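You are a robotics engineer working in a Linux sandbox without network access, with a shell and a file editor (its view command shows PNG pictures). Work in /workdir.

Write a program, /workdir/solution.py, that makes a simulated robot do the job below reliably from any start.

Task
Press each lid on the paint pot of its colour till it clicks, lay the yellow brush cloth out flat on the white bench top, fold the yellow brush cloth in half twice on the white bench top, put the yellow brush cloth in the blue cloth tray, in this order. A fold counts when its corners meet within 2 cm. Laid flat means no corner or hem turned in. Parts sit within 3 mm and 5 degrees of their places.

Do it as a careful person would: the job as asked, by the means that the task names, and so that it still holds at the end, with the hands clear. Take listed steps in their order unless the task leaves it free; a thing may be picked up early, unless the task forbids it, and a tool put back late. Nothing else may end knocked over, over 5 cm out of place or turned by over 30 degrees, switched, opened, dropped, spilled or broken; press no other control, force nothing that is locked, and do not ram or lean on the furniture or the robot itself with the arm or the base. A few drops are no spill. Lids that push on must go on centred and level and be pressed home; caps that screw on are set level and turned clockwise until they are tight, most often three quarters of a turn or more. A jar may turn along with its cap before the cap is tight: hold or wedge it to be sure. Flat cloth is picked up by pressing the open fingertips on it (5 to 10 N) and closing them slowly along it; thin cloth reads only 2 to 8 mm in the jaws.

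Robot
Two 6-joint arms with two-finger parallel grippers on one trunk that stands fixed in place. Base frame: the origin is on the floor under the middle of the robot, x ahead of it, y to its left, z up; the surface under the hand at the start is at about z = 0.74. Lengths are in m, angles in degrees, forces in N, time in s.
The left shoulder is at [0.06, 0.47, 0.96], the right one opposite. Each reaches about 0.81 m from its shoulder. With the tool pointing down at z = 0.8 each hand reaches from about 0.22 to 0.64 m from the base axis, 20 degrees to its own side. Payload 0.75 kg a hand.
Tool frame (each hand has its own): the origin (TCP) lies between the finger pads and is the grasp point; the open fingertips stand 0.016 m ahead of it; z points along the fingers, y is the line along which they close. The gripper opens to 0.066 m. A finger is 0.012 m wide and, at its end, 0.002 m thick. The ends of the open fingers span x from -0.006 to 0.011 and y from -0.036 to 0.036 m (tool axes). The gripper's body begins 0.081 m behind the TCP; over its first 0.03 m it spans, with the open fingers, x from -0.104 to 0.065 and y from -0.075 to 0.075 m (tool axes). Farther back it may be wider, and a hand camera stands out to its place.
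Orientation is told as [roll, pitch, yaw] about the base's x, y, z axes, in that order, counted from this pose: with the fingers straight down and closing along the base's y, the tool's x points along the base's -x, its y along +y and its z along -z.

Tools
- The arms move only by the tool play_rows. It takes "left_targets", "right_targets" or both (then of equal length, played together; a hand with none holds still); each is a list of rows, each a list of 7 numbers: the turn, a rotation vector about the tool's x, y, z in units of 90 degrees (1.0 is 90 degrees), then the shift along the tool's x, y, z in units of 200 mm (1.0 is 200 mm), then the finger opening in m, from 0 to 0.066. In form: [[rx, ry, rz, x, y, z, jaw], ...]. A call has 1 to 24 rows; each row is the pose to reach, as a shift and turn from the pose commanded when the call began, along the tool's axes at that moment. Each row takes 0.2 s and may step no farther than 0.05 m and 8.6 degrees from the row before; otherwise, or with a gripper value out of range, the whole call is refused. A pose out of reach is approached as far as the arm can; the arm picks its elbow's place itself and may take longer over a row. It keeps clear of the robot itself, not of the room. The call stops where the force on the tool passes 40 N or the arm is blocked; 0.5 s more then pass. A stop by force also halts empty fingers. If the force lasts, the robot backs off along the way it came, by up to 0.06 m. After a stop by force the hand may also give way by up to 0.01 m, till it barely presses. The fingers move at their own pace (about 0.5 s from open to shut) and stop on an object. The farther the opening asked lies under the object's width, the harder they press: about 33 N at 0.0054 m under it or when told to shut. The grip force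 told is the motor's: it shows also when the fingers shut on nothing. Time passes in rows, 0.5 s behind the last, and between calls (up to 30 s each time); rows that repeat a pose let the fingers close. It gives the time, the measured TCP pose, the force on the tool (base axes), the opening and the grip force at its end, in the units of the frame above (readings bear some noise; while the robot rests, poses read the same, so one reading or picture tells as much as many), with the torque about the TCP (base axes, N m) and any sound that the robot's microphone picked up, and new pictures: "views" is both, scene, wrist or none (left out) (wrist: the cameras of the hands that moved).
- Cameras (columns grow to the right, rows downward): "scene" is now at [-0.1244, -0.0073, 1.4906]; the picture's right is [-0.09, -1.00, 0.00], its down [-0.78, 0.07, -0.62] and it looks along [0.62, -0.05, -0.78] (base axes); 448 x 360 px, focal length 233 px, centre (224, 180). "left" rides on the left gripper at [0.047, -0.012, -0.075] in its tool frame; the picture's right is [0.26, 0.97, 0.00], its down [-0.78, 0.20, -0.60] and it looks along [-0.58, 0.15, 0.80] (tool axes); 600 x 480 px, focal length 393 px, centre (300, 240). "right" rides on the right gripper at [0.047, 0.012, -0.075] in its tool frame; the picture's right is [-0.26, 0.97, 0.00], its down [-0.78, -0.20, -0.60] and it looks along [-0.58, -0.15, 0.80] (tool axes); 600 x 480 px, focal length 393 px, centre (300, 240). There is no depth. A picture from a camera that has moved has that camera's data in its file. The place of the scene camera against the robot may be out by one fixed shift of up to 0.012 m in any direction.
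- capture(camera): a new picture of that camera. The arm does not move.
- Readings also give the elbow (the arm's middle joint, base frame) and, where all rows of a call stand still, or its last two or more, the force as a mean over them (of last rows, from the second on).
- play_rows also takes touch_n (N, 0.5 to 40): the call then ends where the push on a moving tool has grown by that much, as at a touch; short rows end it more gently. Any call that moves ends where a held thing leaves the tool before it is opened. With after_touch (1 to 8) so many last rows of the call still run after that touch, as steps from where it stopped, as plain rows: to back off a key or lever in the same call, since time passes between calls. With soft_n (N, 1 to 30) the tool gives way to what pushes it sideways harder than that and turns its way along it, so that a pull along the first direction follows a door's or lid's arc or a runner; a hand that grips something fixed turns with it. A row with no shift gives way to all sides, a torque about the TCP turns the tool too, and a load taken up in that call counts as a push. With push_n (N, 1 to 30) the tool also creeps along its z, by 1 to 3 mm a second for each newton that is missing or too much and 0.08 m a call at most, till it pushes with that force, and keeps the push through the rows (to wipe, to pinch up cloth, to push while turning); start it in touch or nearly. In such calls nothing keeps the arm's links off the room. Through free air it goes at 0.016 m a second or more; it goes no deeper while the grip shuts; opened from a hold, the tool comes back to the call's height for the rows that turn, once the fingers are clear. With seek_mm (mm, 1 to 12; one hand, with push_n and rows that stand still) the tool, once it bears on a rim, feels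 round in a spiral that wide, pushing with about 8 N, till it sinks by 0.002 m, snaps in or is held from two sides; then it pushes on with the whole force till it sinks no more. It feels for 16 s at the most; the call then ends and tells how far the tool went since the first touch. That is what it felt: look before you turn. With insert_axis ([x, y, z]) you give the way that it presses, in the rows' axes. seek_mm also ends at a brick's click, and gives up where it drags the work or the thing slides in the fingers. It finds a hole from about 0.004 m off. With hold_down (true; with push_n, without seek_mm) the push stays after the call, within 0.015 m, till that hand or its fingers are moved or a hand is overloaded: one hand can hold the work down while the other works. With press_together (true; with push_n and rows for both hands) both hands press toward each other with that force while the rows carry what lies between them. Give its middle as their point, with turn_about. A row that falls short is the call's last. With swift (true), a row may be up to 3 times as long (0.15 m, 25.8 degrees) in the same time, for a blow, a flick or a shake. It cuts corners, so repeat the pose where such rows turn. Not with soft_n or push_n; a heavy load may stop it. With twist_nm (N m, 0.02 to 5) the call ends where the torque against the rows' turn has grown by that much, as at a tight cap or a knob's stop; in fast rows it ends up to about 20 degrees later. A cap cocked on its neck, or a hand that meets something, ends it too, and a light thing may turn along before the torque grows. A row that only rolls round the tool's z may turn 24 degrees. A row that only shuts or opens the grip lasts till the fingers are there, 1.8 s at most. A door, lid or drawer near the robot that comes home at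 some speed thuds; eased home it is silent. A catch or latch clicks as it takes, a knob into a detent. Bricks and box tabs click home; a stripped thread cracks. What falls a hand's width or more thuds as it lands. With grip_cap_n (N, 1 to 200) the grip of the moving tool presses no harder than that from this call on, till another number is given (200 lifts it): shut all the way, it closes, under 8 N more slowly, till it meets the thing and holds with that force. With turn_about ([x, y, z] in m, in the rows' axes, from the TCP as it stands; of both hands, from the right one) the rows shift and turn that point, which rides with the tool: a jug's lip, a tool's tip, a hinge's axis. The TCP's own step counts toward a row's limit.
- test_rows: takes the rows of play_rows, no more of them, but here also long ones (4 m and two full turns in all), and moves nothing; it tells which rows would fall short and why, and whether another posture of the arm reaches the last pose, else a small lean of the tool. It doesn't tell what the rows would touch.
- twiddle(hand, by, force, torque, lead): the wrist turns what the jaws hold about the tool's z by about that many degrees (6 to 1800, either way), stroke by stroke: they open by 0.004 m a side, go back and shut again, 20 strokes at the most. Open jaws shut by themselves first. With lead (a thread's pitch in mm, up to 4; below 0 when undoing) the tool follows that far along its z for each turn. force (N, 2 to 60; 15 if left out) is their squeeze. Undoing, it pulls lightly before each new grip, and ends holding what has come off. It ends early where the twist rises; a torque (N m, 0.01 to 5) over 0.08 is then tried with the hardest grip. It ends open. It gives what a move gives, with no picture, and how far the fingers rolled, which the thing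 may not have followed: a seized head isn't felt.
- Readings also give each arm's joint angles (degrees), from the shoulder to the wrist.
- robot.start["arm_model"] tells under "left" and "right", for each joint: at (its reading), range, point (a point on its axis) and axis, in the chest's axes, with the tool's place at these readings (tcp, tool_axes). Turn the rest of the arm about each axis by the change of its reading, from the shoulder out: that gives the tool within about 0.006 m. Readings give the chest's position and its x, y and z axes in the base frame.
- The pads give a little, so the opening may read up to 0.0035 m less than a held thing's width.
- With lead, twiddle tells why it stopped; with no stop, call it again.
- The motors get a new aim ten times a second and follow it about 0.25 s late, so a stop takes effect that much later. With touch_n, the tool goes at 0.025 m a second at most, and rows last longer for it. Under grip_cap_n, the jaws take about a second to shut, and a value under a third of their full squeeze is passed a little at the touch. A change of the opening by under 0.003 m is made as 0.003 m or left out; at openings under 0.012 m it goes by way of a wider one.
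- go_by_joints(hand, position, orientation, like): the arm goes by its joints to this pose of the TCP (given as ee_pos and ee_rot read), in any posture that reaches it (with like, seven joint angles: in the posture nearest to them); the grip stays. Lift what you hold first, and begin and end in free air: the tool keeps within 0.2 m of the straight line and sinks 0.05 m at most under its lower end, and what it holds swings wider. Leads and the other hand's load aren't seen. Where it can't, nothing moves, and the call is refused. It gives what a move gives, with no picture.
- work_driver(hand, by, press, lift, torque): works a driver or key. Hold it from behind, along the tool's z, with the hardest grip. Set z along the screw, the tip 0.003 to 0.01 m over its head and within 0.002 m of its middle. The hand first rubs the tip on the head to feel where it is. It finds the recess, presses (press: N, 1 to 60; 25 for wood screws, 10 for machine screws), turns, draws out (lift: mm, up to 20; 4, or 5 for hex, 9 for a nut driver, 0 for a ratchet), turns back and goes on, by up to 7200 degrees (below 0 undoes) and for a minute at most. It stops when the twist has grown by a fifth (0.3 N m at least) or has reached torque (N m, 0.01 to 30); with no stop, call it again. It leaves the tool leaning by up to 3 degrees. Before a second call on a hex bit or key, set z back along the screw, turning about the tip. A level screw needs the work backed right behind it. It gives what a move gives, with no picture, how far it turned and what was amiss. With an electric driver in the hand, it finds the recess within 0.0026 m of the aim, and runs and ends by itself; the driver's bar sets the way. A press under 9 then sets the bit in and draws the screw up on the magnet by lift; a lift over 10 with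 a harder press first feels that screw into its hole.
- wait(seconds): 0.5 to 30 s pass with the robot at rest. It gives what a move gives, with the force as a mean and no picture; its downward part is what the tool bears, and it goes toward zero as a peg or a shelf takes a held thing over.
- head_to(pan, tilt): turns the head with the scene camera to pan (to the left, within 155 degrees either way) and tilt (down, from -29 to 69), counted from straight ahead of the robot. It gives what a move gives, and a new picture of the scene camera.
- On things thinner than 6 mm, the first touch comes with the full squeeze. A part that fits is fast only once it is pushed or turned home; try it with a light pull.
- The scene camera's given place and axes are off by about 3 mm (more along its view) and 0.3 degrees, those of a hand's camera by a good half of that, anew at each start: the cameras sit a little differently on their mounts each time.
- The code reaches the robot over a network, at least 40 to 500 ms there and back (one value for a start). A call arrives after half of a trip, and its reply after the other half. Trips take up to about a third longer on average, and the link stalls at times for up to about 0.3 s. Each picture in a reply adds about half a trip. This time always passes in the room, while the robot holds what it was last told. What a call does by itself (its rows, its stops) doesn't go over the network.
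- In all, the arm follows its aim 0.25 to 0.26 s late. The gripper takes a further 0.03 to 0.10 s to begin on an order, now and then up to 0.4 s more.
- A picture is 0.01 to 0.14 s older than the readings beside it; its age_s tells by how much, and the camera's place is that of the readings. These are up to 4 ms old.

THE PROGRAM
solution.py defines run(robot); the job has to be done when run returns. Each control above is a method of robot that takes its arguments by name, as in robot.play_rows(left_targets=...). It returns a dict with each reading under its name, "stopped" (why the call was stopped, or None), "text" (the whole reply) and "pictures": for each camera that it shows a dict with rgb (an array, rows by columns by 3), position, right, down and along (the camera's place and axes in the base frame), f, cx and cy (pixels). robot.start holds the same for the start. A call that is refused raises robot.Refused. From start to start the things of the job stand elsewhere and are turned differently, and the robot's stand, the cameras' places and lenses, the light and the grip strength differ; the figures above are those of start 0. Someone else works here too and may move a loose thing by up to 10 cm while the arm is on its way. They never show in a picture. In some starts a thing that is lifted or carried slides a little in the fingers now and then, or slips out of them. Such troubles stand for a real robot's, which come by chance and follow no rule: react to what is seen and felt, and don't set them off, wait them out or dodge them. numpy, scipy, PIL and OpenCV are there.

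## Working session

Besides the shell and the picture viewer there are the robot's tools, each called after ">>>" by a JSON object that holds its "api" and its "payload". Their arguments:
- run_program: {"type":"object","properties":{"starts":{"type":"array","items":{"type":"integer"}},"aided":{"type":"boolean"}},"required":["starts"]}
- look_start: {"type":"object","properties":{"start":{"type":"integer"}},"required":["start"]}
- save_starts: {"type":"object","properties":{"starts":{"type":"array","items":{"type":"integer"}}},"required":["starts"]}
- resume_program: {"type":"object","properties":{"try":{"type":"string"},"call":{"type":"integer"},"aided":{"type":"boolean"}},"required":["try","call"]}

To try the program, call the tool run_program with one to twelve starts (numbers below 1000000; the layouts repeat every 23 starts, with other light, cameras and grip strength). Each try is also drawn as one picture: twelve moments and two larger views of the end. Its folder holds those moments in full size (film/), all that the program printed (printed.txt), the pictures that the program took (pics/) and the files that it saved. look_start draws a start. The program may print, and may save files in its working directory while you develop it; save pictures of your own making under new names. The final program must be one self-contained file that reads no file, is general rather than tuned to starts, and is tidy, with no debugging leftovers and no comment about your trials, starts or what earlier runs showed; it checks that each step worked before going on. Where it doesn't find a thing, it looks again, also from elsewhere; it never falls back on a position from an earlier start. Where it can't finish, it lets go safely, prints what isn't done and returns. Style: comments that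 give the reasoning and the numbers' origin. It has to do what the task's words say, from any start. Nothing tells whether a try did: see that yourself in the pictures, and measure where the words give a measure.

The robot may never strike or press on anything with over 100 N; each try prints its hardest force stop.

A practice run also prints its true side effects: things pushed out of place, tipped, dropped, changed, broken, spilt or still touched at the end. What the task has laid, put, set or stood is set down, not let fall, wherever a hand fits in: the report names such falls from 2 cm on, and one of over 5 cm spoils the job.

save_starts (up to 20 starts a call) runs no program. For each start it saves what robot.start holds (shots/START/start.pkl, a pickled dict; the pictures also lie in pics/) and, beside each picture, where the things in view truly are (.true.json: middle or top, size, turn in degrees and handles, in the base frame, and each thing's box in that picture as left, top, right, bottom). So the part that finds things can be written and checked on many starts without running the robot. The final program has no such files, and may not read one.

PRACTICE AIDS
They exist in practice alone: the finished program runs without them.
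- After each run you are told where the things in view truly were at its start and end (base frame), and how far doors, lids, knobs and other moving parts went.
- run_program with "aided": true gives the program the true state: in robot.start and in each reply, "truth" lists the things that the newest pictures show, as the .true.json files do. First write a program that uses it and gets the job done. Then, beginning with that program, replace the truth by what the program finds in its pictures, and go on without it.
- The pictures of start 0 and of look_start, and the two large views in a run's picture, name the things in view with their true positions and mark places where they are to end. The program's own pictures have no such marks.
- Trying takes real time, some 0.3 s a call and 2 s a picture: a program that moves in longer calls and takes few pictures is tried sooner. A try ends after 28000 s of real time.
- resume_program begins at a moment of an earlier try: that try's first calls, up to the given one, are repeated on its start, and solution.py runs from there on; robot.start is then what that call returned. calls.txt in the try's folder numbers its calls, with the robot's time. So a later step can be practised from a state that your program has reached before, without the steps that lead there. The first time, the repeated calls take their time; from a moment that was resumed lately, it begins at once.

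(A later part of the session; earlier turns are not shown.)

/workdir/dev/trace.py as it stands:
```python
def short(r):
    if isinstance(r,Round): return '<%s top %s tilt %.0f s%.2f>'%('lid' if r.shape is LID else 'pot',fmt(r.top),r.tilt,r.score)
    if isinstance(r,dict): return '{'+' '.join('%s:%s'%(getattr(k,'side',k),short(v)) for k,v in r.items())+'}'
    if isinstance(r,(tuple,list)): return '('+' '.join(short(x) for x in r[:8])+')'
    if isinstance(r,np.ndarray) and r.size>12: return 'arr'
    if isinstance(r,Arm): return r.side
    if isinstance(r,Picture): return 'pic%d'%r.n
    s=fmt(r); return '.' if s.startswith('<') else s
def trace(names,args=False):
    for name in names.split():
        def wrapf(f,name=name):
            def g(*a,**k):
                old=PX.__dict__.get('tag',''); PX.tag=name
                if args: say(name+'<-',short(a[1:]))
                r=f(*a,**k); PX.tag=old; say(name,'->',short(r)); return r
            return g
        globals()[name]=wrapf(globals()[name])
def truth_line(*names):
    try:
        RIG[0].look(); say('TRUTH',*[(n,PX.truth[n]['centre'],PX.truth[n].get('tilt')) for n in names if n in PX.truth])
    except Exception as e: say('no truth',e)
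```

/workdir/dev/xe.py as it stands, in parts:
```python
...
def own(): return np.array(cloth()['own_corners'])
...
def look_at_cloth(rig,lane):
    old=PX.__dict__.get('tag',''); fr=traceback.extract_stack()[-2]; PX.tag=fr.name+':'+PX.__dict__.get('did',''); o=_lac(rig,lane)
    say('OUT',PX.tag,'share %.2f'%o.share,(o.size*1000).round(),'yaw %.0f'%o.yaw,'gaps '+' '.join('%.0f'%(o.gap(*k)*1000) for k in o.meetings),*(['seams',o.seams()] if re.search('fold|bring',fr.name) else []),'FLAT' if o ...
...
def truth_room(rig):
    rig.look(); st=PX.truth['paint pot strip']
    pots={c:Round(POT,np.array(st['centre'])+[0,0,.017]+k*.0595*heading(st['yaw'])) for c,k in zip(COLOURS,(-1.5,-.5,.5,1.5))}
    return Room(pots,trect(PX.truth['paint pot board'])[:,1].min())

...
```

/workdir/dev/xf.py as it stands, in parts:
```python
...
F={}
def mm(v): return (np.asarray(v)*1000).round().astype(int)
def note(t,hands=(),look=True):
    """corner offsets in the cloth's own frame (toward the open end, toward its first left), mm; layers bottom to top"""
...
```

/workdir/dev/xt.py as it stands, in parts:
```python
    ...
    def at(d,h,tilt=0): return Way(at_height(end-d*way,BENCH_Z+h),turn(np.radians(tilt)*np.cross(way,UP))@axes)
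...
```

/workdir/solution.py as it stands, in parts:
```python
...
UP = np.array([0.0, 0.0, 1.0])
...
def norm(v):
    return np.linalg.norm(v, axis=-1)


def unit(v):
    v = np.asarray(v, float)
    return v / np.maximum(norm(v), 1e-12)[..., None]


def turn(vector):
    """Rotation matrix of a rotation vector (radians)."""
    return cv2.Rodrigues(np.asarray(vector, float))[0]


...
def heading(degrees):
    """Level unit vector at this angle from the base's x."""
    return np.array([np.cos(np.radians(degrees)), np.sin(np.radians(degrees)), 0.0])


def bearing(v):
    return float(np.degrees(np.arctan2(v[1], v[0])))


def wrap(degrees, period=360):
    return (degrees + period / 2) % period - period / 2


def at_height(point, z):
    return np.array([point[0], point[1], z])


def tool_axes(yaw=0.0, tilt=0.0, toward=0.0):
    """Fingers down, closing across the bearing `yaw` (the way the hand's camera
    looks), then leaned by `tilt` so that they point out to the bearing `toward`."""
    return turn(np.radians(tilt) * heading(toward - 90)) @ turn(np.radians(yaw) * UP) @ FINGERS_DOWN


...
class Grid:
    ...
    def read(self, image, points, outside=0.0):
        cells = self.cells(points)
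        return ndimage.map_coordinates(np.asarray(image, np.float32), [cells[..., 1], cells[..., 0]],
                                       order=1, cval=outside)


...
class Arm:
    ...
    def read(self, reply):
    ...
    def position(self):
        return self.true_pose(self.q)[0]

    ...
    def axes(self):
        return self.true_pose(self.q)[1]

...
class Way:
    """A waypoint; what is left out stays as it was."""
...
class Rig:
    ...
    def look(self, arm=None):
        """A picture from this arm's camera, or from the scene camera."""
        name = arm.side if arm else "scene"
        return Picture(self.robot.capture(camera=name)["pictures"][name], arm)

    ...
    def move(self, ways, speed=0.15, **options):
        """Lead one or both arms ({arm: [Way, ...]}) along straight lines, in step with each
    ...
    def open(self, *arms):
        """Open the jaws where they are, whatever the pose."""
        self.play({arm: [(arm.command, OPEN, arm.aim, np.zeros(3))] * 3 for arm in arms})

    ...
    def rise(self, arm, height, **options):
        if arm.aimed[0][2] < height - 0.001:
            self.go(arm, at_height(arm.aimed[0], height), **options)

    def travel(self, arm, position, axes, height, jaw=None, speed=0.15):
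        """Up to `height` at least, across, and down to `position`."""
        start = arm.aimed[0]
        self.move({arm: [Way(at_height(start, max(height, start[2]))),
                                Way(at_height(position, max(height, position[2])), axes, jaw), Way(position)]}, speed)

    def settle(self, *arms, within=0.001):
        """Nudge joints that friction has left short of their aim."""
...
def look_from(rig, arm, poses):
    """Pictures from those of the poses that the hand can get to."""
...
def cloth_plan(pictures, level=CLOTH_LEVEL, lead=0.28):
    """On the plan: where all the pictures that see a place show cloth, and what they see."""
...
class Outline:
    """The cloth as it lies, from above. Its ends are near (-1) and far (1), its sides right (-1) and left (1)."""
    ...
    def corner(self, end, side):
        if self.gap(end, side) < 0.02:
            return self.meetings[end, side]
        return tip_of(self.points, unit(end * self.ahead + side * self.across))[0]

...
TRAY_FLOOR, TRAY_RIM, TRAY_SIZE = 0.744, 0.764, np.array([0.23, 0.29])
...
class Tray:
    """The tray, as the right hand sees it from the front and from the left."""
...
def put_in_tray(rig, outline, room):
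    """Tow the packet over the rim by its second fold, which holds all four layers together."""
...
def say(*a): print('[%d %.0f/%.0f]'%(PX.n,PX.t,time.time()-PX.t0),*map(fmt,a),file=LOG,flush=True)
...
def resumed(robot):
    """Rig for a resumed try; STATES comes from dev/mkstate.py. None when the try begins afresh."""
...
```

View /workdir/dev/a.png

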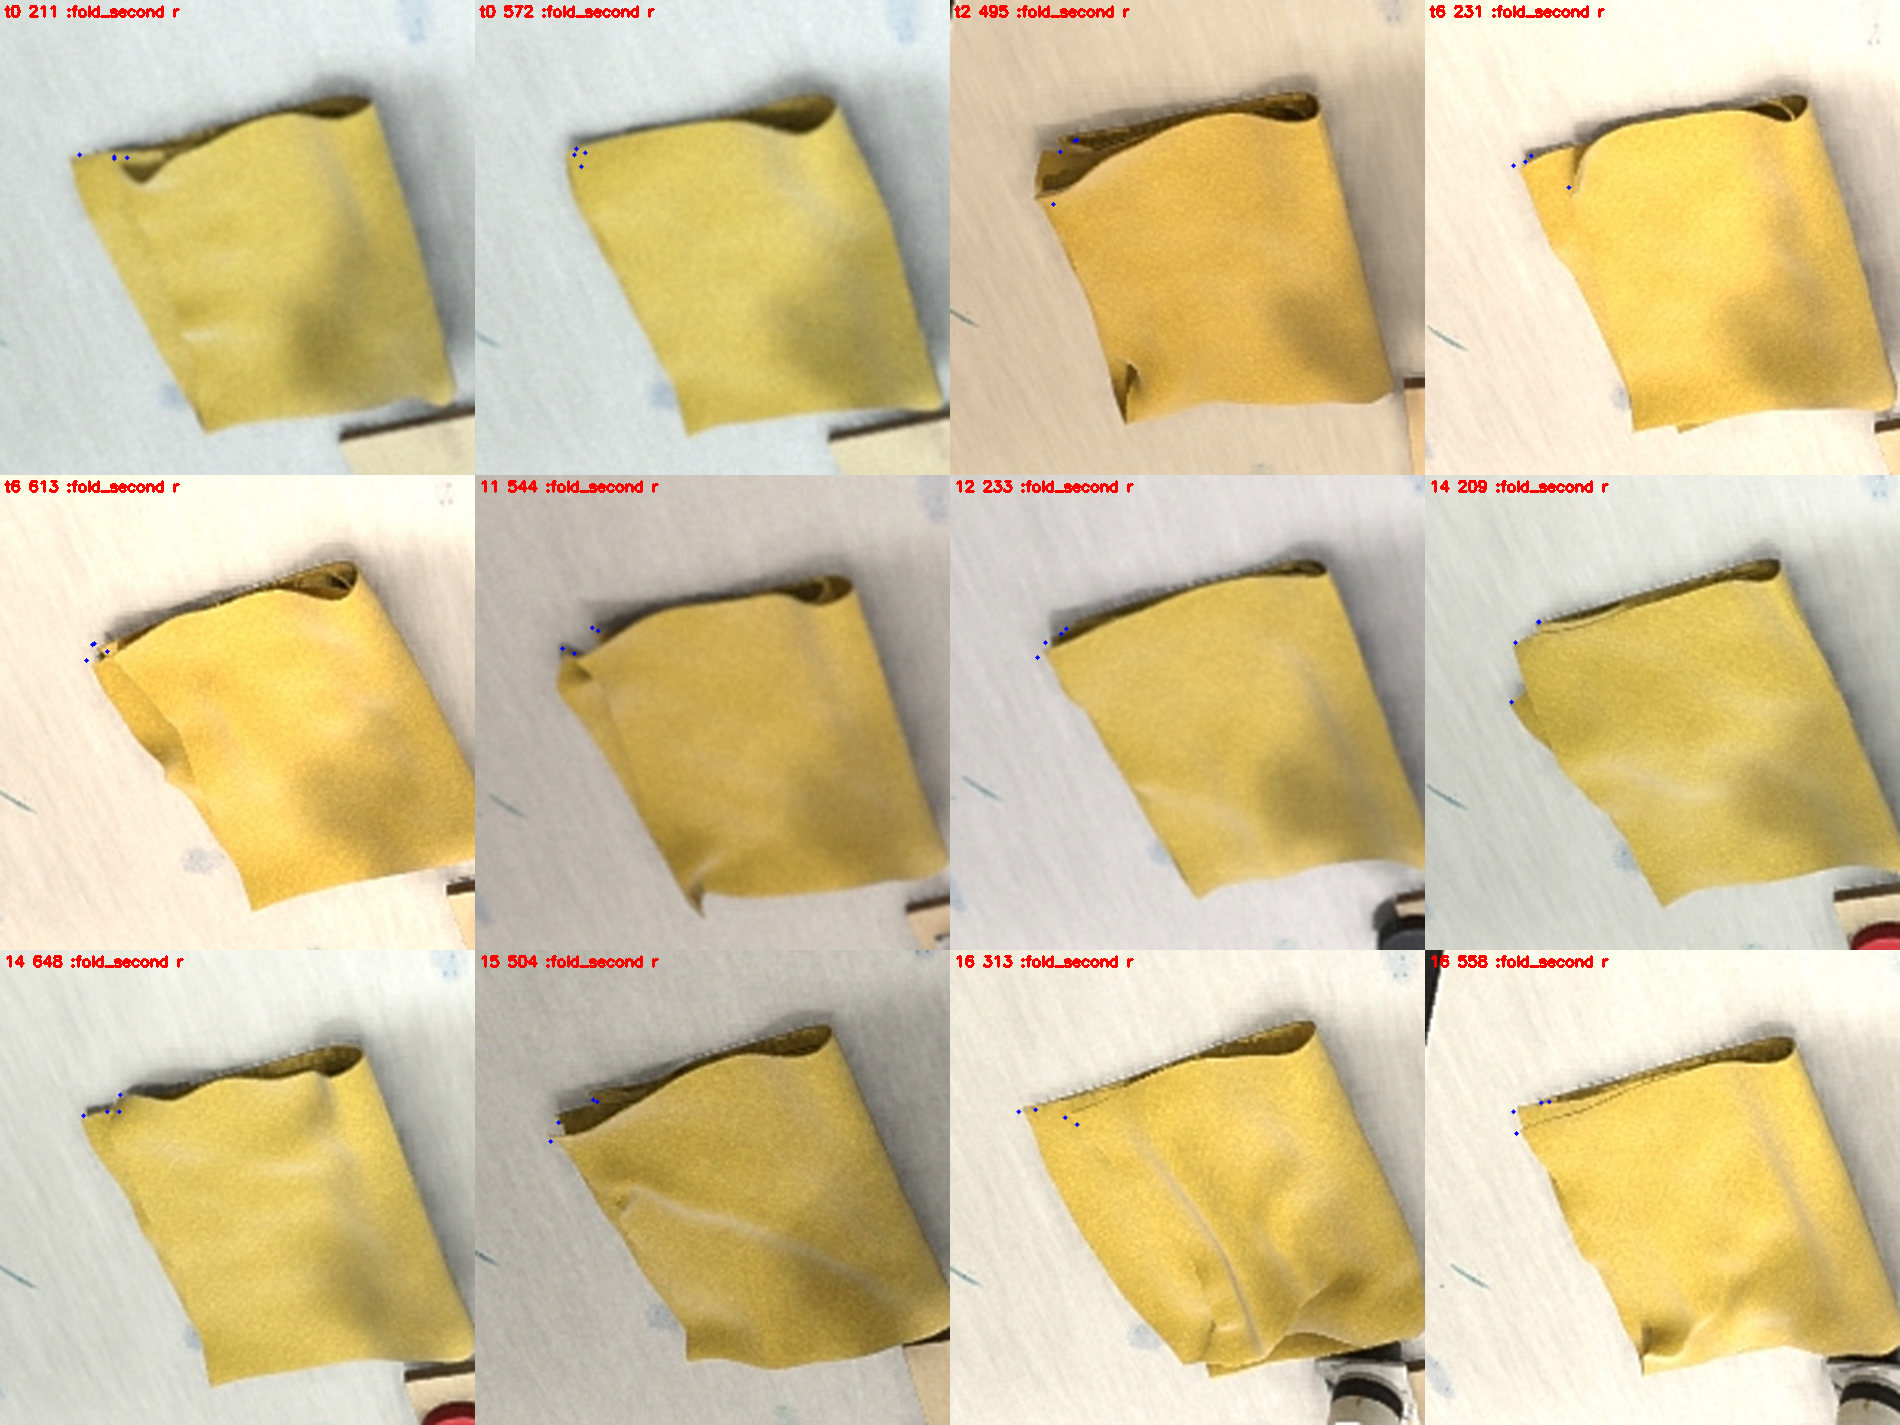

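```bash
cd /workdir && sed -n '/^def smooth_fold/,/^def /p' dev/src_ctx13/80_fold.py; grep -n "smooth_fold" dev/src_ctx13/*.py dev/x22.py; cat dev/x22.py | head -40; RE="F2" N=120 dev/sm 030 0 1 5 6 11 12 16 22 | grep -vE "held"
```

```text
def smooth_fold(rig, end, way):
    arm, level = rig.right, TRAY_FLOOR + 4 * LAYER + 0.003
    axes = turn(np.radians(-20) * np.cross(way, UP)) @ tool_axes(bearing(way) + 90)
    rig.move({arm: [Way(at_height(end - 0.02 * way, 0.81), axes, 0.004), Way(at_height(end - 0.02 * way, level)),
                    Way(at_height(end + 0.055 * way, level)), Way(at_height(end + 0.055 * way, OVER_ALL))]}, speed=0.05)
dev/src_ctx13/80_fold.py:197:    smooth_fold(rig, end, way)
dev/src_ctx13/80_fold.py:200:def smooth_fold(rig, end, way):
dev/x22.py:4:_sf=smooth_fold
dev/x22.py:5:def smooth_fold(rig,end,way): note('opened',[rig.right]); _sf(rig,end,way)
trace('')
_lg=let_go_in_tray
def let_go_in_tray(rig,end,way): note('towed',[rig.right]); _lg(rig,end,way)
_sf=smooth_fold
def smooth_fold(rig,end,way): note('opened',[rig.right]); _sf(rig,end,way)
_pu=pick_up
def pick_up(rig,outline,room,n):
    a=_pu(rig,outline,room,n); say('PICK',n,'share %.2f'%outline.share,'w %.1f'%(a.width*1000)); return a
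def main(robot):
    global K_INSET,TURN_HANDS,TOW_PIN
    CAP[0]=2500
    rig=Rig(robot); quick_calibrate(rig); room=truth_room(rig); k=[0,1,2,5,6,9,11,12,14,15,16,22].index(layout()); cycle=0; layered=False
    for attempt in range(20):
        n=k+5*cycle
        K_INSET=(.02,.045,.065)[n%3]; TURN_HANDS=(2,2,2,1)[n%4]; TOW_PIN=(.042,.03)[n//3%2]
        try:
            was,layered=layered,False
            room.clear(rig); o=spread(rig,room,attempt,was); layered=True
            cycle+=1; say('VARIANT',layout(),'K',K_INSET,'HANDS',TURN_HANDS,'PIN',TOW_PIN)
            o=fold_first(rig,o,room.lane)
            if F['flat']>.035: raise Setback('bad fold 1')
            o=turn_half_fold(rig,o,room)
            o=fold_second(rig,o,room.lane)
            if F['flat']>.08: raise Setback('bad fold 2')
            o=bring_to_tray(rig,o,room)
            try: put_in_tray(rig,o,room)
            finally: note('in tray')
        except Setback: pass
        except robot.Refused as e: say('REFUSED',e)
        put_down(rig,room.lane)
== 0
197 381s F2 fold_second [6 1] [14 0] [10 -5] z [ 1 3 4 14] max 14/17 at [ 565 -107] open 0.27 top 0.767
209 407s F2 bring_to_tray [7 2] [14 1] [12 -5] z [ 1 3 4 15] max 14/19 at [ 645 -232] open 0.27 top 0.767
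221 434s F2 towed [6 1] [12 1] [ 14 -17] z [ 5 7 6 17] max 22/25 at [ 560 -414] open 0.26 top 0.772
225 440s F2 opened [6 1] [12 1] [ 14 -17] z [ 5 7 5 18] max 22/25 at [ 560 -414] open 0.27 top 0.765
243 466s F2 in tray [6 2] [12 1] [ 13 -35] z [ 5 7 5 14] max 37/38 at [ 551 -430] open 0.28 top 0.772
== 1
== 5
== 6
== 11
216 391s F2 fold_second [4 1] [6 4] [ 12 -17] z [ 1 2 15 23] max 22/30 at [ 586 -117] open 0.27 top 0.768
227 414s F2 bring_to_tray [5 1] [7 3] [ 13 -16] z [ 1 2 15 19] max 21/27 at [ 565 -135] open 0.27 top 0.765
238 438s F2 towed [3 2] [ 7 -6] [ 13 -28] z [ 5 7 19 10] max 32/32 at [ 547 -321] open 0.25 top 0.775
242 444s F2 opened [3 2] [ 7 -6] [ 14 -28] z [ 5 7 19 10] max 32/32 at [ 547 -321] open 0.26 top 0.769
260 470s F2 in tray [3 2] [ 5 -7] [ 13 -44] z [ 5 7 19 9] max 47/47 at [ 547 -321] open 0.28 top 0.764
465 868s F2 fold_second [ 4 -2] [-6 8] [-3 2] z [ 1 2 11 12] max 14/17 at [ 577 -115] open 0.26 top 0.761
478 894s F2 bring_to_tray [ 5 -2] [-6 9] [-2 2] z [ 1 2 10 13] max 15/17 at [ 578 -139] open 0.26 top 0.761
490 920s F2 towed [4 1] [-6 5] [ 0 -12] z [ 5 6 15 16] max 18/18 at [ 558 -338] open 0.26 top 0.77
494 926s F2 opened [4 1] [-6 5] [ 0 -13] z [ 5 6 15 16] max 19/19 at [ 558 -338] open 0.27 top 0.767
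518 960s F2 in tray [4 1] [-6 5] [ 6 -36] z [ 5 6 15 13] max 42/42 at [ 558 -338] open 0.28 top 0.767
== 12
== 16
== 22
```

```bash
cd /workdir && cat src/10_arm.py | sed -n '/^class Way/,$p' | head -330
```

```text
class Way:
    """A waypoint; what is left out stays as it was."""

    def __init__(self, position=None, axes=None, jaw=None, push=None):
        self.position, self.axes, self.jaw, self.push = position, axes, jaw, push


class Rig:
    """The robot, moved and read in true base coordinates."""

    def __init__(self, robot):
        self.robot = robot
        self.left, self.right = self.arms = [Arm(side, robot.start) for side in ("left", "right")]
        self.reply = robot.start
        self.heard = ""

    def other(self, arm):
        return self.right if arm is self.left else self.left

    def take(self, reply):
        self.reply = reply
        self.heard += str(reply.get("heard", ""))
        for arm in self.arms:
            arm.read(reply)
        return reply

    def wait(self, seconds=0.5):
        self.take(self.robot.wait(seconds=seconds))

    def look(self, arm=None):
        """A picture from this arm's camera, or from the scene camera."""
        name = arm.side if arm else "scene"
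        return Picture(self.robot.capture(camera=name)["pictures"][name], arm)

    def swing(self, arm, position, axes):
        """Go by the joints, through free air. This also tells exactly what is commanded."""
        position = np.asarray(position, float)
        axes = arm.leaned_to_reach(position, axes)
        q = None if axes is None else arm.joints_for(position, axes)
        if q is None:
            raise Setback("a pose is out of reach")
        self.swing_to(arm, q, 2)

    def keep_apart(self, paths):
        """The robot lets its hands run into each other, so their paths ({arm: joints}) are checked here."""
        steps = max(map(len, paths.values()))
        poses = [[arm.aimed] + [arm.true_pose(q) for q in paths[arm]] if arm in paths else [arm.aimed] * (steps + 1)
                 for arm in self.arms]
        gaps = [gap(*pair) for pair in zip(*poses)]
        if min(gaps) < min(0.004, gaps[0] - 0.002):
            raise Setback("the hands would touch each other")

    def swing_to(self, arm, q, halvings):
        self.keep_apart({arm: np.linspace(arm.aim, q, 20)})
        command = arm.command_for(q)
        like = np.zeros(7)
        like[JOINTS] = np.degrees(q)
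        try:
            self.take(self.robot.go_by_joints(hand=arm.side, position=command[0].tolist(),
                                              orientation=reading_from_axes(command[1]).tolist(), like=like.tolist()))
        except self.robot.Refused as refusal:
            if not halvings:
                raise Setback(str(refusal)) from refusal
            # A wide arc is refused for straying from the straight line; its halves stray less.
            self.swing_to(arm, (arm.aim + q) / 2, halvings - 1)
            self.swing_to(arm, q, halvings - 1)
        arm.aim, arm.command, arm.push = q, command, np.zeros(3)

    def move(self, ways, speed=0.15, **options):
        """Lead one or both arms ({arm: [Way, ...]}) along straight lines, in step with each
        other; a hand leans outward where it must to reach."""
        rows = {arm: [] for arm in ways}
        joints = {arm: arm.aim for arm in ways}
        moving = {arm: np.zeros(6) for arm in ways}
        state = {arm: arm.as_numbers(*arm.aimed, arm.jaw, arm.push) for arm in ways}
        for leg in zip(*ways.values()):
            goal = {arm: arm.as_numbers(way.position, way.axes, way.jaw, way.push, state[arm])
                    for arm, way in zip(ways, leg)}
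            change = np.abs([goal[arm] - state[arm] for arm in ways])
            # A row lasts 0.2 s. It turns by 6 degrees and adds 3 N at most; in slow moves the
            # jaws go 6 mm a row.
            count = int(np.ceil(max(norm(change[:, :3]).max() / (0.2 * speed), norm(change[:, 3:7]).max() / 0.105,
                                    change[:, 7].max() / 0.006 * (speed < 0.1), change[:, 8:].max() / 3, 0.5)))
            for arm in ways:
                for now in np.linspace(state[arm], goal[arm], count + 1)[1:]:
                    axes = arm.leaned_to_reach(now[:3], turn(now[3:6]) @ turn(now[6] * UP) @ FINGERS_DOWN)
                    q = None if axes is None else arm.joints_for(now[:3], axes, joints[arm])
                    if q is None:
                        raise Setback("a pose is out of reach")
                    # Friction turns round within about 0.15 degrees of a joint's movement.
                    moving[arm] = np.clip(moving[arm] + (q - joints[arm]) / np.radians(0.15), -1, 1)
                    joints[arm] = q
                    rows[arm].append((arm.command_for(q, moving[arm], now[8:]), now[7], q, now[8:]))
            state = goal
        self.keep_apart({arm: [row[2] for row in played] for arm, played in rows.items()})
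        # Let the arm catch up, then drop the friction allowance, or it would creep on.
        for arm, played in rows.items():
            _, jaw, q, push = played[-1]
            played += [played[-1], (arm.command_for(q, 0.0, push), jaw, q, push)]
        self.play(rows, **options)

    def play(self, rows, **options):
        """Play rows of (commanded pose, jaw, aimed joints, push), 24 to a call."""
        while any(rows.values()):
            rows = self.within_limits(rows, 3 if options.get("swift") else 1)
            targets = {}
            for arm, played in rows.items():
                origin, frame = arm.command
                targets[arm.side + "_targets"] = [
                    [*(turn_vector(frame.T @ axes) / (np.pi / 2)).tolist(),
                     *(frame.T @ (position - origin) / 0.2).tolist(), float(np.clip(jaw, 0, OPEN))]
                    for (position, axes), jaw, _, _ in played[:24]]
            reply = self.take(self.robot.play_rows(**targets, **options))
            # A call also ends when the fingers lose touch with something. That is no reason to
            # stay there; what they hold is told by their opening afterwards.
            lost = re.search(r"row (\d+).*left the tool", reply["stopped"] or "")
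            done = int(lost[1]) if lost else 24
            for arm, played in rows.items():
                arm.command, arm.jaw, arm.aim, arm.push = played[:done][-1]
                if reply["stopped"]:
                    arm.command = arm.forward(arm.q)
            if not lost and (reply["stopped"] or "out of reach" in reply["text"]):
                for arm in rows:
                    arm.aim, arm.command, arm.push = arm.q.copy(), arm.forward(arm.q), np.zeros(3)
                raise Setback(reply["stopped"] or "an arm couldn't follow its path")
            rows = {arm: played[min(done, len(played) - bool(lost)):] for arm, played in rows.items()}

    @staticmethod
    def within_limits(rows, factor):
        """Split rows that would step farther than the 0.05 m and 8.6 degrees allowed."""
        out = {arm: [] for arm in rows}
        before = {arm: arm.command for arm in rows}
        for step in zip(*rows.values()):
            change = {arm: (row[0][0] - before[arm][0], turn_vector(before[arm][1].T @ row[0][1]))
                      for arm, row in zip(rows, step)}
            count = int(max(max(norm(shift) / 0.049, np.degrees(norm(twist)) / 8.4)
                            for shift, twist in change.values()) / factor) + 1
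            for arm, row in zip(rows, step):
                (position, axes), (shift, twist) = before[arm], change[arm]
                out[arm] += [((position + shift * k / count, axes @ turn(twist * k / count)), *row[1:])
                             for k in range(1, count + 1)]
                before[arm] = row[0]
        return out

    def go(self, arm, position=None, axes=None, jaw=None, push=None, **options):
        self.move({arm: [Way(position, axes, jaw, push)]}, **options)

    def open(self, *arms):
        """Open the jaws where they are, whatever the pose."""
        self.play({arm: [(arm.command, OPEN, arm.aim, np.zeros(3))] * 3 for arm in arms})

    def shift(self, arm, vector, **options):
        self.go(arm, arm.aimed[0] + np.asarray(vector), **options)

    def rise(self, arm, height, **options):
        if arm.aimed[0][2] < height - 0.001:
            self.go(arm, at_height(arm.aimed[0], height), **options)

    def travel(self, arm, position, axes, height, jaw=None, speed=0.15):
        """Up to `height` at least, across, and down to `position`."""
        start = arm.aimed[0]
        self.move({arm: [Way(at_height(start, max(height, start[2]))),
                                Way(at_height(position, max(height, position[2])), axes, jaw), Way(position)]}, speed)

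    def settle(self, *arms, within=0.001):
        """Nudge joints that friction has left short of their aim."""
        for _ in range(3):
            if all(norm(arm.position - arm.aimed[0]) < within for arm in arms):
                return
            rows = {}
            for arm in arms:
                moving = np.clip((arm.aim - arm.q) / np.radians(0.12), -1.15, 1.15)
                rows[arm] = [(arm.command_for(arm.aim, share * moving), arm.jaw, arm.aim, np.zeros(3))
                             for share in (1, 1, 1, 0)]
            self.play(rows)
```

```bash
cd /workdir && cat src/52_outline.py src/57_room.py src/90_run.py
```

```text
LONG, SHORT = 0.415, 0.294   # the cloth's sides, measured in pictures of it lying flat
LAYER = 0.002                # what each layer adds to the height, by the jaws' readings
AHEAD, LEFT = heading(0), heading(90)


class Outline:
    """The cloth as it lies, from above. Its ends are near (-1) and far (1), its sides right (-1) and left (1)."""

    def __init__(self, mask, pictures=()):
        self.pictures = pictures
        self.mask = ndimage.binary_fill_holes(largest(mask))
        self.points = spots(self.mask)
        if len(self.points) < 500:
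            raise Setback("the cloth isn't seen")
        self.depth = ndimage.distance_transform_edt(self.mask)[self.mask] * PLAN.step   # of each point
        self.share = len(self.points) * PLAN.step ** 2 / (LONG * SHORT)   # of the cloth's whole area
        box = cv2.boxPoints(cv2.minAreaRect(self.points[:, :2].astype(np.float32)))
        self.yaw = wrap(bearing(box[1] - box[0]), 90)
        for _ in range(2):
            self.meetings = {}
            for end, side in itertools.product((-1, 1), repeat=2):
                normals, offsets = zip(self.edge(end * heading(self.yaw)), self.edge(side * heading(self.yaw + 90)))
                self.meetings[end, side] = at_height(np.linalg.solve(np.array(normals)[:, :2], offsets), BENCH_Z)
            ahead, across = np.array(list(self.meetings)).T @ np.array(list(self.meetings.values())) / 2
            self.yaw, self.size = bearing(ahead + np.cross(across, UP)), norm(np.array([ahead, across]))
        self.middle = np.mean(list(self.meetings.values()), axis=0)
        self.ahead, self.across = heading(self.yaw), heading(self.yaw + 90)

    def edge(self, outward):
        """The line (normal, offset) along the middle three quarters of the side that faces this way.
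        It goes by medians, which a raised or tucked piece doesn't disturb."""
        along = np.cross(UP, outward)
        place = self.points @ along
        limits = place.min() + np.ptp(place) * np.linspace(0.125, 0.875, 25)
        reach = ndimage.maximum(self.points @ outward, np.digitize(place, limits), np.arange(1, 25))
        slope = np.clip(np.median(reach[12:] - reach[:12]) / (limits[12] - limits[0]), -0.3, 0.3)
        return outward - slope * along, np.median(reach - slope * (limits[1:] + limits[:-1]) / 2) + PLAN.step / 4

    def gap(self, end, side):
        """How far the cloth stays from where its edges would meet."""
        return norm(self.points - self.meetings[end, side]).min()

    def corner(self, end, side):
        if self.gap(end, side) < 0.02:
            return self.meetings[end, side]
        return tip_of(self.points, unit(end * self.ahead + side * self.across))[0]

    def widest(self):
        return self.points[self.depth.argmax()]

    def tips(self):
        """Its pointed places, sharpest first, each with the way into the cloth. Round a free
        corner a quarter of a circle is cloth, round the end of a fold a third or more."""
        circle = disc(0.024 / PLAN.step).astype(np.float32)
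        share = np.where(self.mask, cv2.filter2D(self.mask.astype(np.float32), -1, circle / circle.sum()), 1)
        sharp = (share == ndimage.minimum_filter(share, 25)) & (share < 0.36)
        return [(tip, way_in(self.points, tip)) for tip in spots(sharp)[share[sharp].argsort()]]

    def seams(self):
        """The area (mm2) of sharp shading more than 14 mm inside the outline. The weave and the hands' soft
        shadows stay under 3 % in this band; the edge of a layer that is short or turned back doesn't."""
        x, y, _ = self.middle
        grid = Grid(x - 0.2, x + 0.2, y - 0.2, y + 0.2, 0.001)
        sharp = np.zeros(grid.shape, bool)
        for picture in self.pictures:
            light = picture.from_above(np.log(picture.rgb[..., :2].mean(2) + 10), grid, CLOTH_LEVEL + 2 * LAYER)
            cloth = picture.from_above(cloth_pixels(picture, 0.1)[0], grid, CLOTH_LEVEL + 2 * LAYER) > 0.99
            sharp |= (abs(blur(light, 1.2) - blur(light, 3)) > 0.03) & shrink(cloth, 7)
        return int((sharp & (PLAN.read(shrink(self.mask, 7), grid.everywhere()) > 0.5)).sum())

    def width(self, end):
        return norm(self.corner(end, 1) - self.corner(end, -1))

    def whole_end(self, end):
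        """Whether an end is a whole short side with both its corners. The smallest tuck takes 12 mm off a corner.
        At the near end, which has hung out straight, a corner that was pinched stands up and hides up to 18."""
        gap = max(self.gap(end, 1), self.gap(end, -1))
        return abs(self.width(end) - SHORT) < 0.017 and gap < (0.0115 if end > 0 else 0.019)

    def is_flat(self):
        """A hem that is turned in by a finger's width already costs 4 % of the area."""
        return self.whole_end(1) and self.whole_end(-1) and self.size[0] > LONG - 0.008 and self.share > 0.97


# ---------------------------------------------------------------- room on the bench
# The cloth is spread in a lane between the board and the tray that is hardly wider than itself.
# What stands in that lane is slid aside, and put back at the end.

PITCH, STRIP_END = 0.06, 0.03   # from pot to pot, and from an end pot's middle to the strip's end
BOARD_LEVEL, BOARD_LENGTH = 0.749, 0.26
TRAY_FLOOR, TRAY_RIM, TRAY_SIZE = 0.744, 0.764, np.array([0.23, 0.29])


def uncover_pots(rig):
    """Find lids and pots, after dragging the heaped cloth off the strip if it lies on it.
    Returns them, and the pictures."""
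    for drags_left in (3, 2, 1, 0):
        pictures = survey(rig)
        lids, pots = lids_and_pots(pictures)
        with suppress(Setback):
            outline = look_at_cloth(rig, -0.05)
            # A pot that doesn't show may be under the cloth, next to one that does.
            reach = 0.028 + PITCH * (len(pots) < len(COLOURS))
            if drags_left and any(norm((outline.points - pot.top)[:, :2]).min() < reach for pot in pots.values()):
                drag(rig, {rig.right: stroke(rig.right, None, [(outline.widest(), outline.widest() - 0.07 * LEFT)])})
                park(rig, rig.right)
                continue
        park(rig, rig.right)
        return lids, pots, pictures


def board_edge(rig, pictures):
    """The y of the board's right edge; if no board shows from anywhere, none is in the way."""
    for aside in (-0.06, 0.04, None):
        board = box_in(pictures, is_wood, BOARD_LEVEL, (-0.1, 0.55))
        if aside is None or board is not None and abs(np.ptp(board[:, 1]) - BOARD_LENGTH) < 0.04:
            return np.inf if board is None else board[:, 1].min()
        pictures = pictures + survey(rig, aside)
        park(rig, rig.left)


class Tray:
    """The tray, as the right hand sees it from the front and from the left."""

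    def __init__(self, rig):
        arm, self.pictures = rig.right, []
        for hand in rig.arms:
            park(rig, hand)
        corners = box_in([rig.look()], is_blue, TRAY_RIM, (-0.8, 0.0))
        for yaws in ((0, -90), (-45, 45), (60, -20)):
            middle = at_height(arm.aimed[0] + 0.12 * AHEAD if corners is None else corners.mean(0), 1.04)
            # The camera looks past the fingers at what lies 0.2 m ahead of them.
            self.pictures += look_from(rig, arm, [(middle - 0.19 * heading(yaw), tool_axes(yaw, -10, yaw)) for yaw in yaws])
            corners = box_in(self.pictures, is_blue, TRAY_RIM, (-0.8, 0.0))
            if has_size(corners, TRAY_SIZE, 0.03):
                break
        else:
            raise Setback("the tray isn't seen")
        self.middle, self.left_end = corners.mean(0), corners[:, 1].max()
        short = min(np.diff(corners[:3], axis=0), key=norm)
        self.rightward = unit(short) * -np.sign(short[1])   # along its short sides

    def inside(self, points):
        """How far points lie inside the rim; below 0 outside."""
        offsets = (points - self.middle) @ np.array([self.rightward, np.cross(UP, self.rightward)]).T
        return (TRAY_SIZE / 2 - abs(offsets)).min(-1)

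    def push(self, rig, distance):
        """Slide it to the right, or back, by its right wall; two spread fingertips keep it from turning."""
        arm, way = rig.right, np.sign(distance) * self.rightward
        wall = at_height(self.middle + TRAY_SIZE[0] / 2 * self.rightward, TRAY_FLOOR + 0.008)
        rig.travel(arm, wall - 0.03 * way, tool_axes(bearing(-self.rightward)), OVER_ALL, OPEN)
        end = wall + (abs(distance) - 0.01) * way   # the fingers' and the wall's thickness
        rig.move({arm: [Way(end), Way(end - 0.01 * way), Way(at_height(end - 0.01 * way, OVER_ALL))]}, speed=0.04)


class Room:
    """The lane, and what has been moved to make it."""

    def __init__(self, pots, board):
        self.pots, self.board = pots, board
        self.strip_shift = np.zeros(3)
        self.tray = self.tray_home = None

    @property
    def strip_end(self):
        return min(pot.top[1] for pot in self.pots.values()) - STRIP_END

    @property
    def left(self):
        return min(self.board, self.strip_end)

    @property
    def lane(self):
        """The y of its middle. It leaves 3 cm beside the cloth, whose left edge the right hand has to reach."""
        return min(self.left - SHORT / 2 - 0.03, -0.085)

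    def is_clear(self, points, margin=0.015):
        """Whether fingertips along these points stay off the strip and the tray's rim."""
        off_pots = all(norm((points - pot.top)[:, :2]).min() > 0.045 for pot in self.pots.values())
        return off_pots and abs(self.tray.inside(points)).min() > margin

    def slide_strip(self, rig, shift):
        """Lead it by a lid near its middle; lifting by 1 mm spares the board the arm's weight."""
        arm = rig.left
        colour, pot = sorted(self.pots.items(), key=lambda item: item[1].top[1])[-2]
        park(rig, rig.right)
        for _ in range(3):
            lid = measure_lid(rig, arm, colour, Round(LID, pot.top + LID_SINK * pot.axis, pot.axis))
            if lid and grip_lid(rig, arm, lid, np.eye(3), -90, self.pots.values(), 0.001) is not None:
                break
        else:
            raise Setback("the strip of pots couldn't be moved")
        start = arm.position
        rig.shift(arm, shift, speed=0.05)
        moved = at_height(arm.position - start, 0) * holds_lid(arm)
        let_go(rig, arm)
        park(rig, arm)
        self.strip_shift += moved
        for pot in self.pots.values():
            pot.top = pot.top + moved

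    def clear(self, rig):
        if self.board - 0.2 < self.strip_end < self.board - 0.02:
            # Along itself till it ends with the board, and 1 cm in from the board's far edge.
            self.slide_strip(rig, (self.board + 0.005 - self.strip_end) * LEFT - 0.01 * AHEAD)
        for pushes_left in (2, 1, 0):
            try:
                self.tray = Tray(rig)
            except Setback:
                if self.tray is None:
                    raise
                return   # the cloth lies over it
            self.tray_home = self.tray.middle if self.tray_home is None else self.tray_home
            lack = self.tray.left_end - (self.lane - SHORT / 2 - 0.075)
            if lack < 0.012 or not pushes_left:
                return
            self.tray.push(rig, lack)

    def restore(self, rig):
        """Slide back what has come 3 cm or more off its place."""
        if norm(self.strip_shift) > 0.03:   # 1 cm short, for it may have been about to tip off the board
            self.slide_strip(rig, 0.01 * unit(self.strip_shift) - self.strip_shift)
        for _ in range(2):
            off = 0.0 if self.tray is None else (self.tray.middle - self.tray_home) @ self.tray.rightward
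            if off > 0.03:
                self.tray.push(rig, 0.005 - off)
                self.tray = Tray(rig)


# ---------------------------------------------------------------- the job

STEPS = ("lids pressed on the pots", "cloth laid flat", "cloth folded twice", "cloth put in the tray")
TIME_LIMIT = 3000   # s; one go at the cloth takes about 400


def do_cloth(rig, room, done):
    """Whatever goes wrong with the cloth, the remedy is to spread it out afresh."""
    for attempt in itertools.count():
        layered = len(done) > 1
        del done[1:]
        try:
            room.clear(rig)
            outline = spread(rig, room, attempt, layered)
            done.append(STEPS[1])
            outline = fold_first(rig, outline, room.lane)
            check_fold(outline, (LONG / 2 - 0.002, SHORT + 0.002), 80)
            outline = fold_second(rig, turn_half_fold(rig, outline, room), room.lane)
            check_fold(outline, (SHORT / 2 + 0.002, LONG / 2), 400)
            done.append(STEPS[2])
            put_in_tray(rig, bring_to_tray(rig, outline, room), room)
            return done.append(STEPS[3])
        except Setback:
            if rig.reply["t"] > TIME_LIMIT or attempt == 20:
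                raise
            put_down(rig, room.lane)


def run(robot):
    rig, room, done = Rig(robot), None, []
    try:
        calibrate(rig)
        lids, pots, pictures = uncover_pots(rig)
        close_pots(rig, lids, pots)
        done.append(STEPS[0])
        room = Room(pots, board_edge(rig, pictures))
        do_cloth(rig, room, done)
    except (Setback, robot.Refused) as trouble:
        print(f"Not done: {', '.join(STEPS[len(done):])} ({trouble}).")
    put_down(rig, room.lane if room else 0.0)
    if room:
        try:
            room.restore(rig)
        except (Setback, robot.Refused) as trouble:
            print(f"Not done: strip and tray slid back to their places ({trouble}).")
        put_down(rig, room.lane)
```

```bash
cd /workdir && cat > dev/x24.py <<'E'
trace('')
def again(rig):
    room=truth_room(rig); o=look_at_cloth(rig,room.lane-.08); t=PX.truth['cloth tray']
    room.tray=Tray.__new__(Tray); room.tray.middle=np.array(t['top']); room.tray.rightward=heading(wrap(t['yaw']-90,180)-90)
    F.update(I=list(np.argsort(own()[:,2])),stage=2,rot=o.yaw); note('begin',look=False); return room,o
def comb(rig,start,way,floor,profile,tilt,name):
    arm=rig.right; axes=turn(np.radians(-tilt)*np.cross(way,UP))@tool_axes(bearing(way)-90+180*(way[1]<0))
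    P=[at_height(start+d*way,floor+h+.001) for d,h in profile]
    rig.travel(arm,P[0]+.012*UP,axes,.8,.003); rig.settle(arm)
    rig.move({arm:[Way(p) for p in P]},speed=.04); z=arm.position[2]-floor
    rig.rise(arm,.8); note(name+' z%.1f fz%.2f'%(z*1000,axes[:,2]@way))
def main(robot):
    rig=resumed(robot); room,o=again(rig)
    try: put_in_tray(rig,o,room)
    except Setback: pass
    note('in tray',look=False)
    def geo():
        rig.look(); b=own()[F['I'][0]]; w=-room.tray.rightward; return b,w,np.cross(UP,w)   # K, toward open edge, into the cloth
    p=Outline(cloth_plan(room.tray.pictures,TRAY_FLOOR+.006)[0],room.tray.pictures)
    say('PACKET',mm(p.size),p.yaw,[mm(p.corner(*k)[:2]) for k in p.meetings])
    K=p.corner(1,1); f=p.corner(1,-1); w=unit(K-f); L=norm(K-f); i=np.cross(UP,w); fl=TRAY_FLOOR
    def back(): comb(rig,f+.025*i+.05*w,-w,fl,[(0,.010),(.06,.010)],-20,'back')
    comb(rig,f+.025*i,w,fl,[(0,.02),(.04,.011),(L+.015,.009)],20,'A')
    comb(rig,f+.01*i,w,fl,[(L-.05,.008),(L+.01,.006)],20,'iron')
    close_up(rig,room)
    back()
    comb(rig,f+.025*i,w,fl,[(-.012,.016),(.03,.011),(L+.015,.009)],-12,'B')
    back()
    comb(rig,f+.015*i,w,fl,[(-.012,.014),(.02,.008),(L+.015,.007)],25,'C')
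    comb(rig,f+.015*i,w,fl,[(-.012,.014),(.02,.006),(L+.015,.005)],25,'D')
    comb(rig,f+.08*i,w,fl,[(-.012,.014),(.02,.008),(L+.015,.007)],25,'E')
    close_up(rig,room)
E
cat > dev/xu.py <<'E'
def close_up(rig,room):
    """the corner where the four meet, from the open side"""
    arm=rig.right; k=own().mean(0); yaw=bearing(room.tray.rightward); PX.tag='close'
    look_from(rig,arm,[(k-.13*heading(yaw)+.1*UP-.03*heading(yaw+90),tool_axes(yaw))]); PX.tag=''
E
./build.sh dev/trace.py dev/cache.py dev/xe.py dev/xf.py dev/xu.py dev/x24.py && cat build.sh && python3 -c "
import ast;ast.parse(open('solution.py').read())"; sed -n '/^def look_from/,/^def /p;/^def tool_axes/,/^def /p;/^def park/,/^def /p' src/*.py
```

```text
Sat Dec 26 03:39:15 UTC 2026
#!/bin/bash
# build.sh final | build.sh dev/xN.py [more files]
cd /workdir
if [ "$1" = final ]; then cat src/*.py > solution.py; else cat src/*.py dev/proxy.py dev/state.py "$@" > solution.py; fi
cat src/*.py > dev/sol.py; python3 -m py_compile solution.py; date
def tool_axes(yaw=0.0, tilt=0.0, toward=0.0):
    """Fingers down, closing across the bearing `yaw` (the way the hand's camera
    looks), then leaned by `tilt` so that they point out to the bearing `toward`."""
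    return turn(np.radians(tilt) * heading(toward - 90)) @ turn(np.radians(yaw) * UP) @ FINGERS_DOWN


def lean_and_yaw(axes):
def park(rig, arm):
    """Take an empty hand up and back to its own side, out of the way of the other and of the cameras."""
    place = np.array([0.32, 0.42 * arm.sign, 1.02])
    if norm(arm.aimed[0] - place) > 0.001:
        with suppress(Setback):
            rig.rise(arm, 0.9)
        rig.swing(arm, place, tool_axes())
    if arm.jaw < OPEN:
        rig.open(arm)


def look_from(rig, arm, poses):
def look_from(rig, arm, poses):
    """Pictures from those of the poses that the hand can get to."""
    pictures = []
    rig.rise(arm, 0.9)
    for pose in poses:
        try:
            rig.swing(arm, *pose)
        except Setback:
            continue
        rig.wait()
        pictures.append(rig.look(arm))
    return pictures


def calibrate(rig):
```

>>> {"api": "resume_program", "payload": {"try": "030_start0", "call": 209, "aided": true}}

```text
start 0: the program ran to its end; ended at 583 s after 92 calls; force stops 0; side effects: none; picture: runs/033_start0/film.png
truly, at the start (base frame, m): paint pot strip middle [0.441, 0.382, 0.765], turned -73.0 degrees; blue pot lid middle [0.354, 0.2, 0.754], turned 95.0 degrees; green pot lid middle [0.365, 0.109, 0.754], turned -119.0 degrees; red pot lid middle [0.316, 0.373, 0.751], turned 53.0 degrees; black pot lid middle [0.347, 0.267, 0.754], turned 95.0 degrees; yellow brush cloth middle [0.495, -0.048, 0.763], its own corners [[0.417, -0.129, 0.741], [0.49, -0.067, 0.741], [0.587, 0.026, 0.747], [0.415, -0.086, 0.757]], 22% lying open; white bench top top [0.6, -0.23, 0.74], turned -90.0 degrees; cloth tray top [0.457, -0.447, 0.744], turned -116.0 degrees; paint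 pot board middle [0.395, 0.238, 0.744], turned -85.0 degrees
truly, at the end (base frame, m): paint pot strip middle [0.441, 0.382, 0.765], turned -73.0 degrees; blue pot lid middle [0.354, 0.2, 0.754], turned 95.0 degrees; green pot lid middle [0.365, 0.109, 0.754], turned -119.0 degrees; red pot lid middle [0.316, 0.373, 0.751], turned 53.0 degrees; black pot lid middle [0.347, 0.267, 0.754], turned 95.0 degrees; yellow brush cloth middle [0.497, -0.367, 0.761], its own corners [[0.583, -0.324, 0.741], [0.539, -0.354, 0.744], [0.558, -0.377, 0.753], [0.555, -0.378, 0.751]], 20% lying open; white bench top top [0.6, -0.23, 0.74], turned -90.0 degrees; cloth tray top [0.456, -0.447, 0.744], turned -113.0 degrees; blue cloth tray middle [0.456, -0.447, 0.752], turned -113.0 degrees; paint pot board middle [0.395, 0.238, 0.744], turned -85.0 degrees
```

```bash
cd /workdir; RE="F2|PACKET|PINCH|SETB|Error" dev/sm 033 0
```

```text
== 0
218 415s F2 begin [7 2] [14 1] [12 -5] z [ 1 3 4 15] max 14/19 at [ 645 -232] open 0.27 top 0.767
227 439s PINCH take_edge [6.2]
243 463s F2 in tray [7 2] [13 4] [ 16 -16] z [ 5 7 5 18] max 22/26 at [ 533 -424] open 0.27 top 0.766
243 463s PACKET [209 148] -17.19 [[ 314 -505], [ 350 -362], [ 507 -566], [ 557 -426]]
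248 477s F2 A z10.3 fz-0.34 [6 2] [12 3] [ 16 -16] z [ 5 7 5 18] max 22/26 at [ 534 -423] open 0.27 top 0.766
255 489s F2 iron z8.3 fz-0.34 [4 0] [8 0] [16 -3] z [ 5 6 5 14] max 16/18 at [ 537 -394] open 0.27 top 0.766
263 505s F2 back z10.8 fz0.34 [5 0] [10 2] [ 18 -15] z [ 5 7 5 13] max 23/25 at [ 548 -452] open 0.27 top 0.762
269 519s F2 B z9.7 fz0.21 [5 0] [10 2] [ 18 -15] z [ 5 7 5 13] max 23/25 at [ 548 -452] open 0.27 top 0.762
276 532s F2 back z9.5 fz0.34 [5 0] [10 2] [ 22 -23] z [ 5 7 5 13] max 32/33 at [ 548 -452] open 0.28 top 0.765
284 547s F2 C z7.7 fz-0.42 [5 0] [10 2] [ 22 -18] z [ 5 7 5 12] max 29/29 at [ 551 -446] open 0.28 top 0.763
289 559s F2 D z7.5 fz-0.42 [4 1] [-2 -2] [-4 36] z [ 5 6 18 38] max 38/49 at [ 545 -377] open 0.26 top 0.782
297 576s F2 E z9.1 fz-0.42 [2 2] [-25 15] [ 2 61] z [11 13 4 1] max 61/62 at [ 555 -378] open 0.2 top 0.793
```

```bash
cd /workdir/dev && cat > t21.py <<'E'
import re,sys,glob
for run in sys.argv[1:]:
  for d in sorted(glob.glob('../runs/%s_start*'%run)):
    try: L=open(d+'/log.txt').read().splitlines()
    except FileNotFoundError: continue
    w=[];K='';f1=''
    for l in L:
        l=re.sub(r'  +',' ',l)
        if 'VARIANT' in l: K=l.split('VARIANT')[1]; w=[]
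        if 'PINCH take_edge' in l: w.append(l.split('take_edge')[1].strip())
        if 'F1 fold_first' in l: f1=' '.join(w)+re.sub(' max.*','',l.split('fold_first')[1]); w=[]
        if 'F2 fold_second' in l: print(d[8:].replace('_start',':'),K[3:11],'|',f1,'|',' '.join(w),re.sub(' at.*','',l.split('fold_second')[1])); w=[]
E
python3 t21.py 030 031
```

```text
030:0 K 0.02 H | [2.2, 2.4] L [7 0] R [-7 7] z [ 1 5 20 4] | [5.4, 6.2]  [6 1] [14 0] [10 -5] z [ 1 3 4 14] max 14/17
030:11  K 0.02  | [2.4, 2.4] L [5 0] R [-8 0] z [ 1 10 15 1] | [4.4, 4.1]  [4 1] [6 4] [ 12 -17] z [ 1 2 15 23] max 22/30
030:11  K 0.065 | [2.4, 2.4] L [ 4 -2] R [-1 5] z [ 1 10 10 2] | [5.1, 6.5]  [ 4 -2] [-6 8] [-3 2] z [ 1 2 11 12] max 14/17
031:0 K 0.045  | [2.2, 2.4] L [-1 -2] R [-18 11] z [ 1 10 21 4] | [11.1, 3.5] [8.9, 3.2]  [0 0] [ 6 17] [ 2 -9] z [1 2 1 7] max 26/27
031:0 K 0.065  | [2.4, 2.2] L [-6 2] R [-7 9] z [ 1 2 14 1] | [8.6, 6.5]  [-7 4] [1 5] [10 -2] z [ 1 2 2 10] max 18/19
031:11  K 0.045 | [2.4, 2.4] L [ 3 -4] R [-9 7] z [ 1 15 11 6] | [2.4, 4.1]  [4 1] [ 0 18] [10 1] z [ 1 3 8 28] max 20/29
031:12 K 0.065  | [2.2, 2.2] L [-1 -3] R [-5 14] z [ 1 4 20 2] | [5.3, 6.4]  [-2 3] [-5 14] [ 0 11] z [ 1 2 2 18] max 14/20
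031:14  K 0.045 | [2.2, 2.2] L [-3 -2] R [-11 0] z [ 1 14 13 2] | [5.6, 3.9]  [ 1 -1] [-37 29] [-9 17] z [ 1 2 11 1] max 48/49
031:14  K 0.065 | [2.2, 2.5] L [ 1 -9] R [-4 -2] z [ 1 8 9 11] | [4.2, 5.3]  [ 0 -7] [ 5 10] [ 8 -11] z [1 4 6 1] max 21/21
031:15  K 0.065 | [2.1, 2.9] L [-2 -5] R [-21 9] z [ 4 20 24 5] | [2.3, 2.6]  [ 0 -3] [-8 23] [-3 19] z [ 1 3 1 20] max 27/28
031:16  K 0.045 | [1.5, 2.3] L [-13 -22] R [-4 -3] z [ 1 5 12 11] | [2.7, 2.3]  [-13 -18] [2 8] [ -4 -17] z [1 4 2 9] max 30/30
031:16  K 0.065 | [2.3, 2.3] L [-1 -8] R [-9 5] z [ 2 7 17 2] | [3, 4.2]  [ 1 -5] [-2 16] [-12 18] z [1 3 1 5] max 26/26
031:2 K 0.065  | [2.4, 2.4] L [ 1 -3] R [-11 13] z [ 1 2 21 1] | [3.6, 5.6]  [ 1 -2] [-3 9] [-7 7] z [ 1 2 2 35] max 12/35
031:22  K 0.065 | [2.3, 2.3] L [-2 -5] R [-15 6] z [ 1 16 18 1] | [11.2, 6.3] [11.9, 6.9] [2.6, 4]  [ 3 -3] [16 19] [17 11] z [ 1 3 1 15] max 26/26
031:6 K 0.045  | [2.2, 2.2] L [ 3 -7] R [-14 3] z [ 1 14 17 1] | [5.6, 3.2]  [ 6 -6] [6 2] [ 1 -30] z [ 1 5 10 30] max 32/42
031:6 K 0.065  | [2.2, 2.2] L [ 1 -8] R [-16 3] z [ 1 18 21 1] | [8.6, 3.2]  [ 5 -6] [-4 5] [ 7 -16] z [ 1 8 6 19] max 24/27
```

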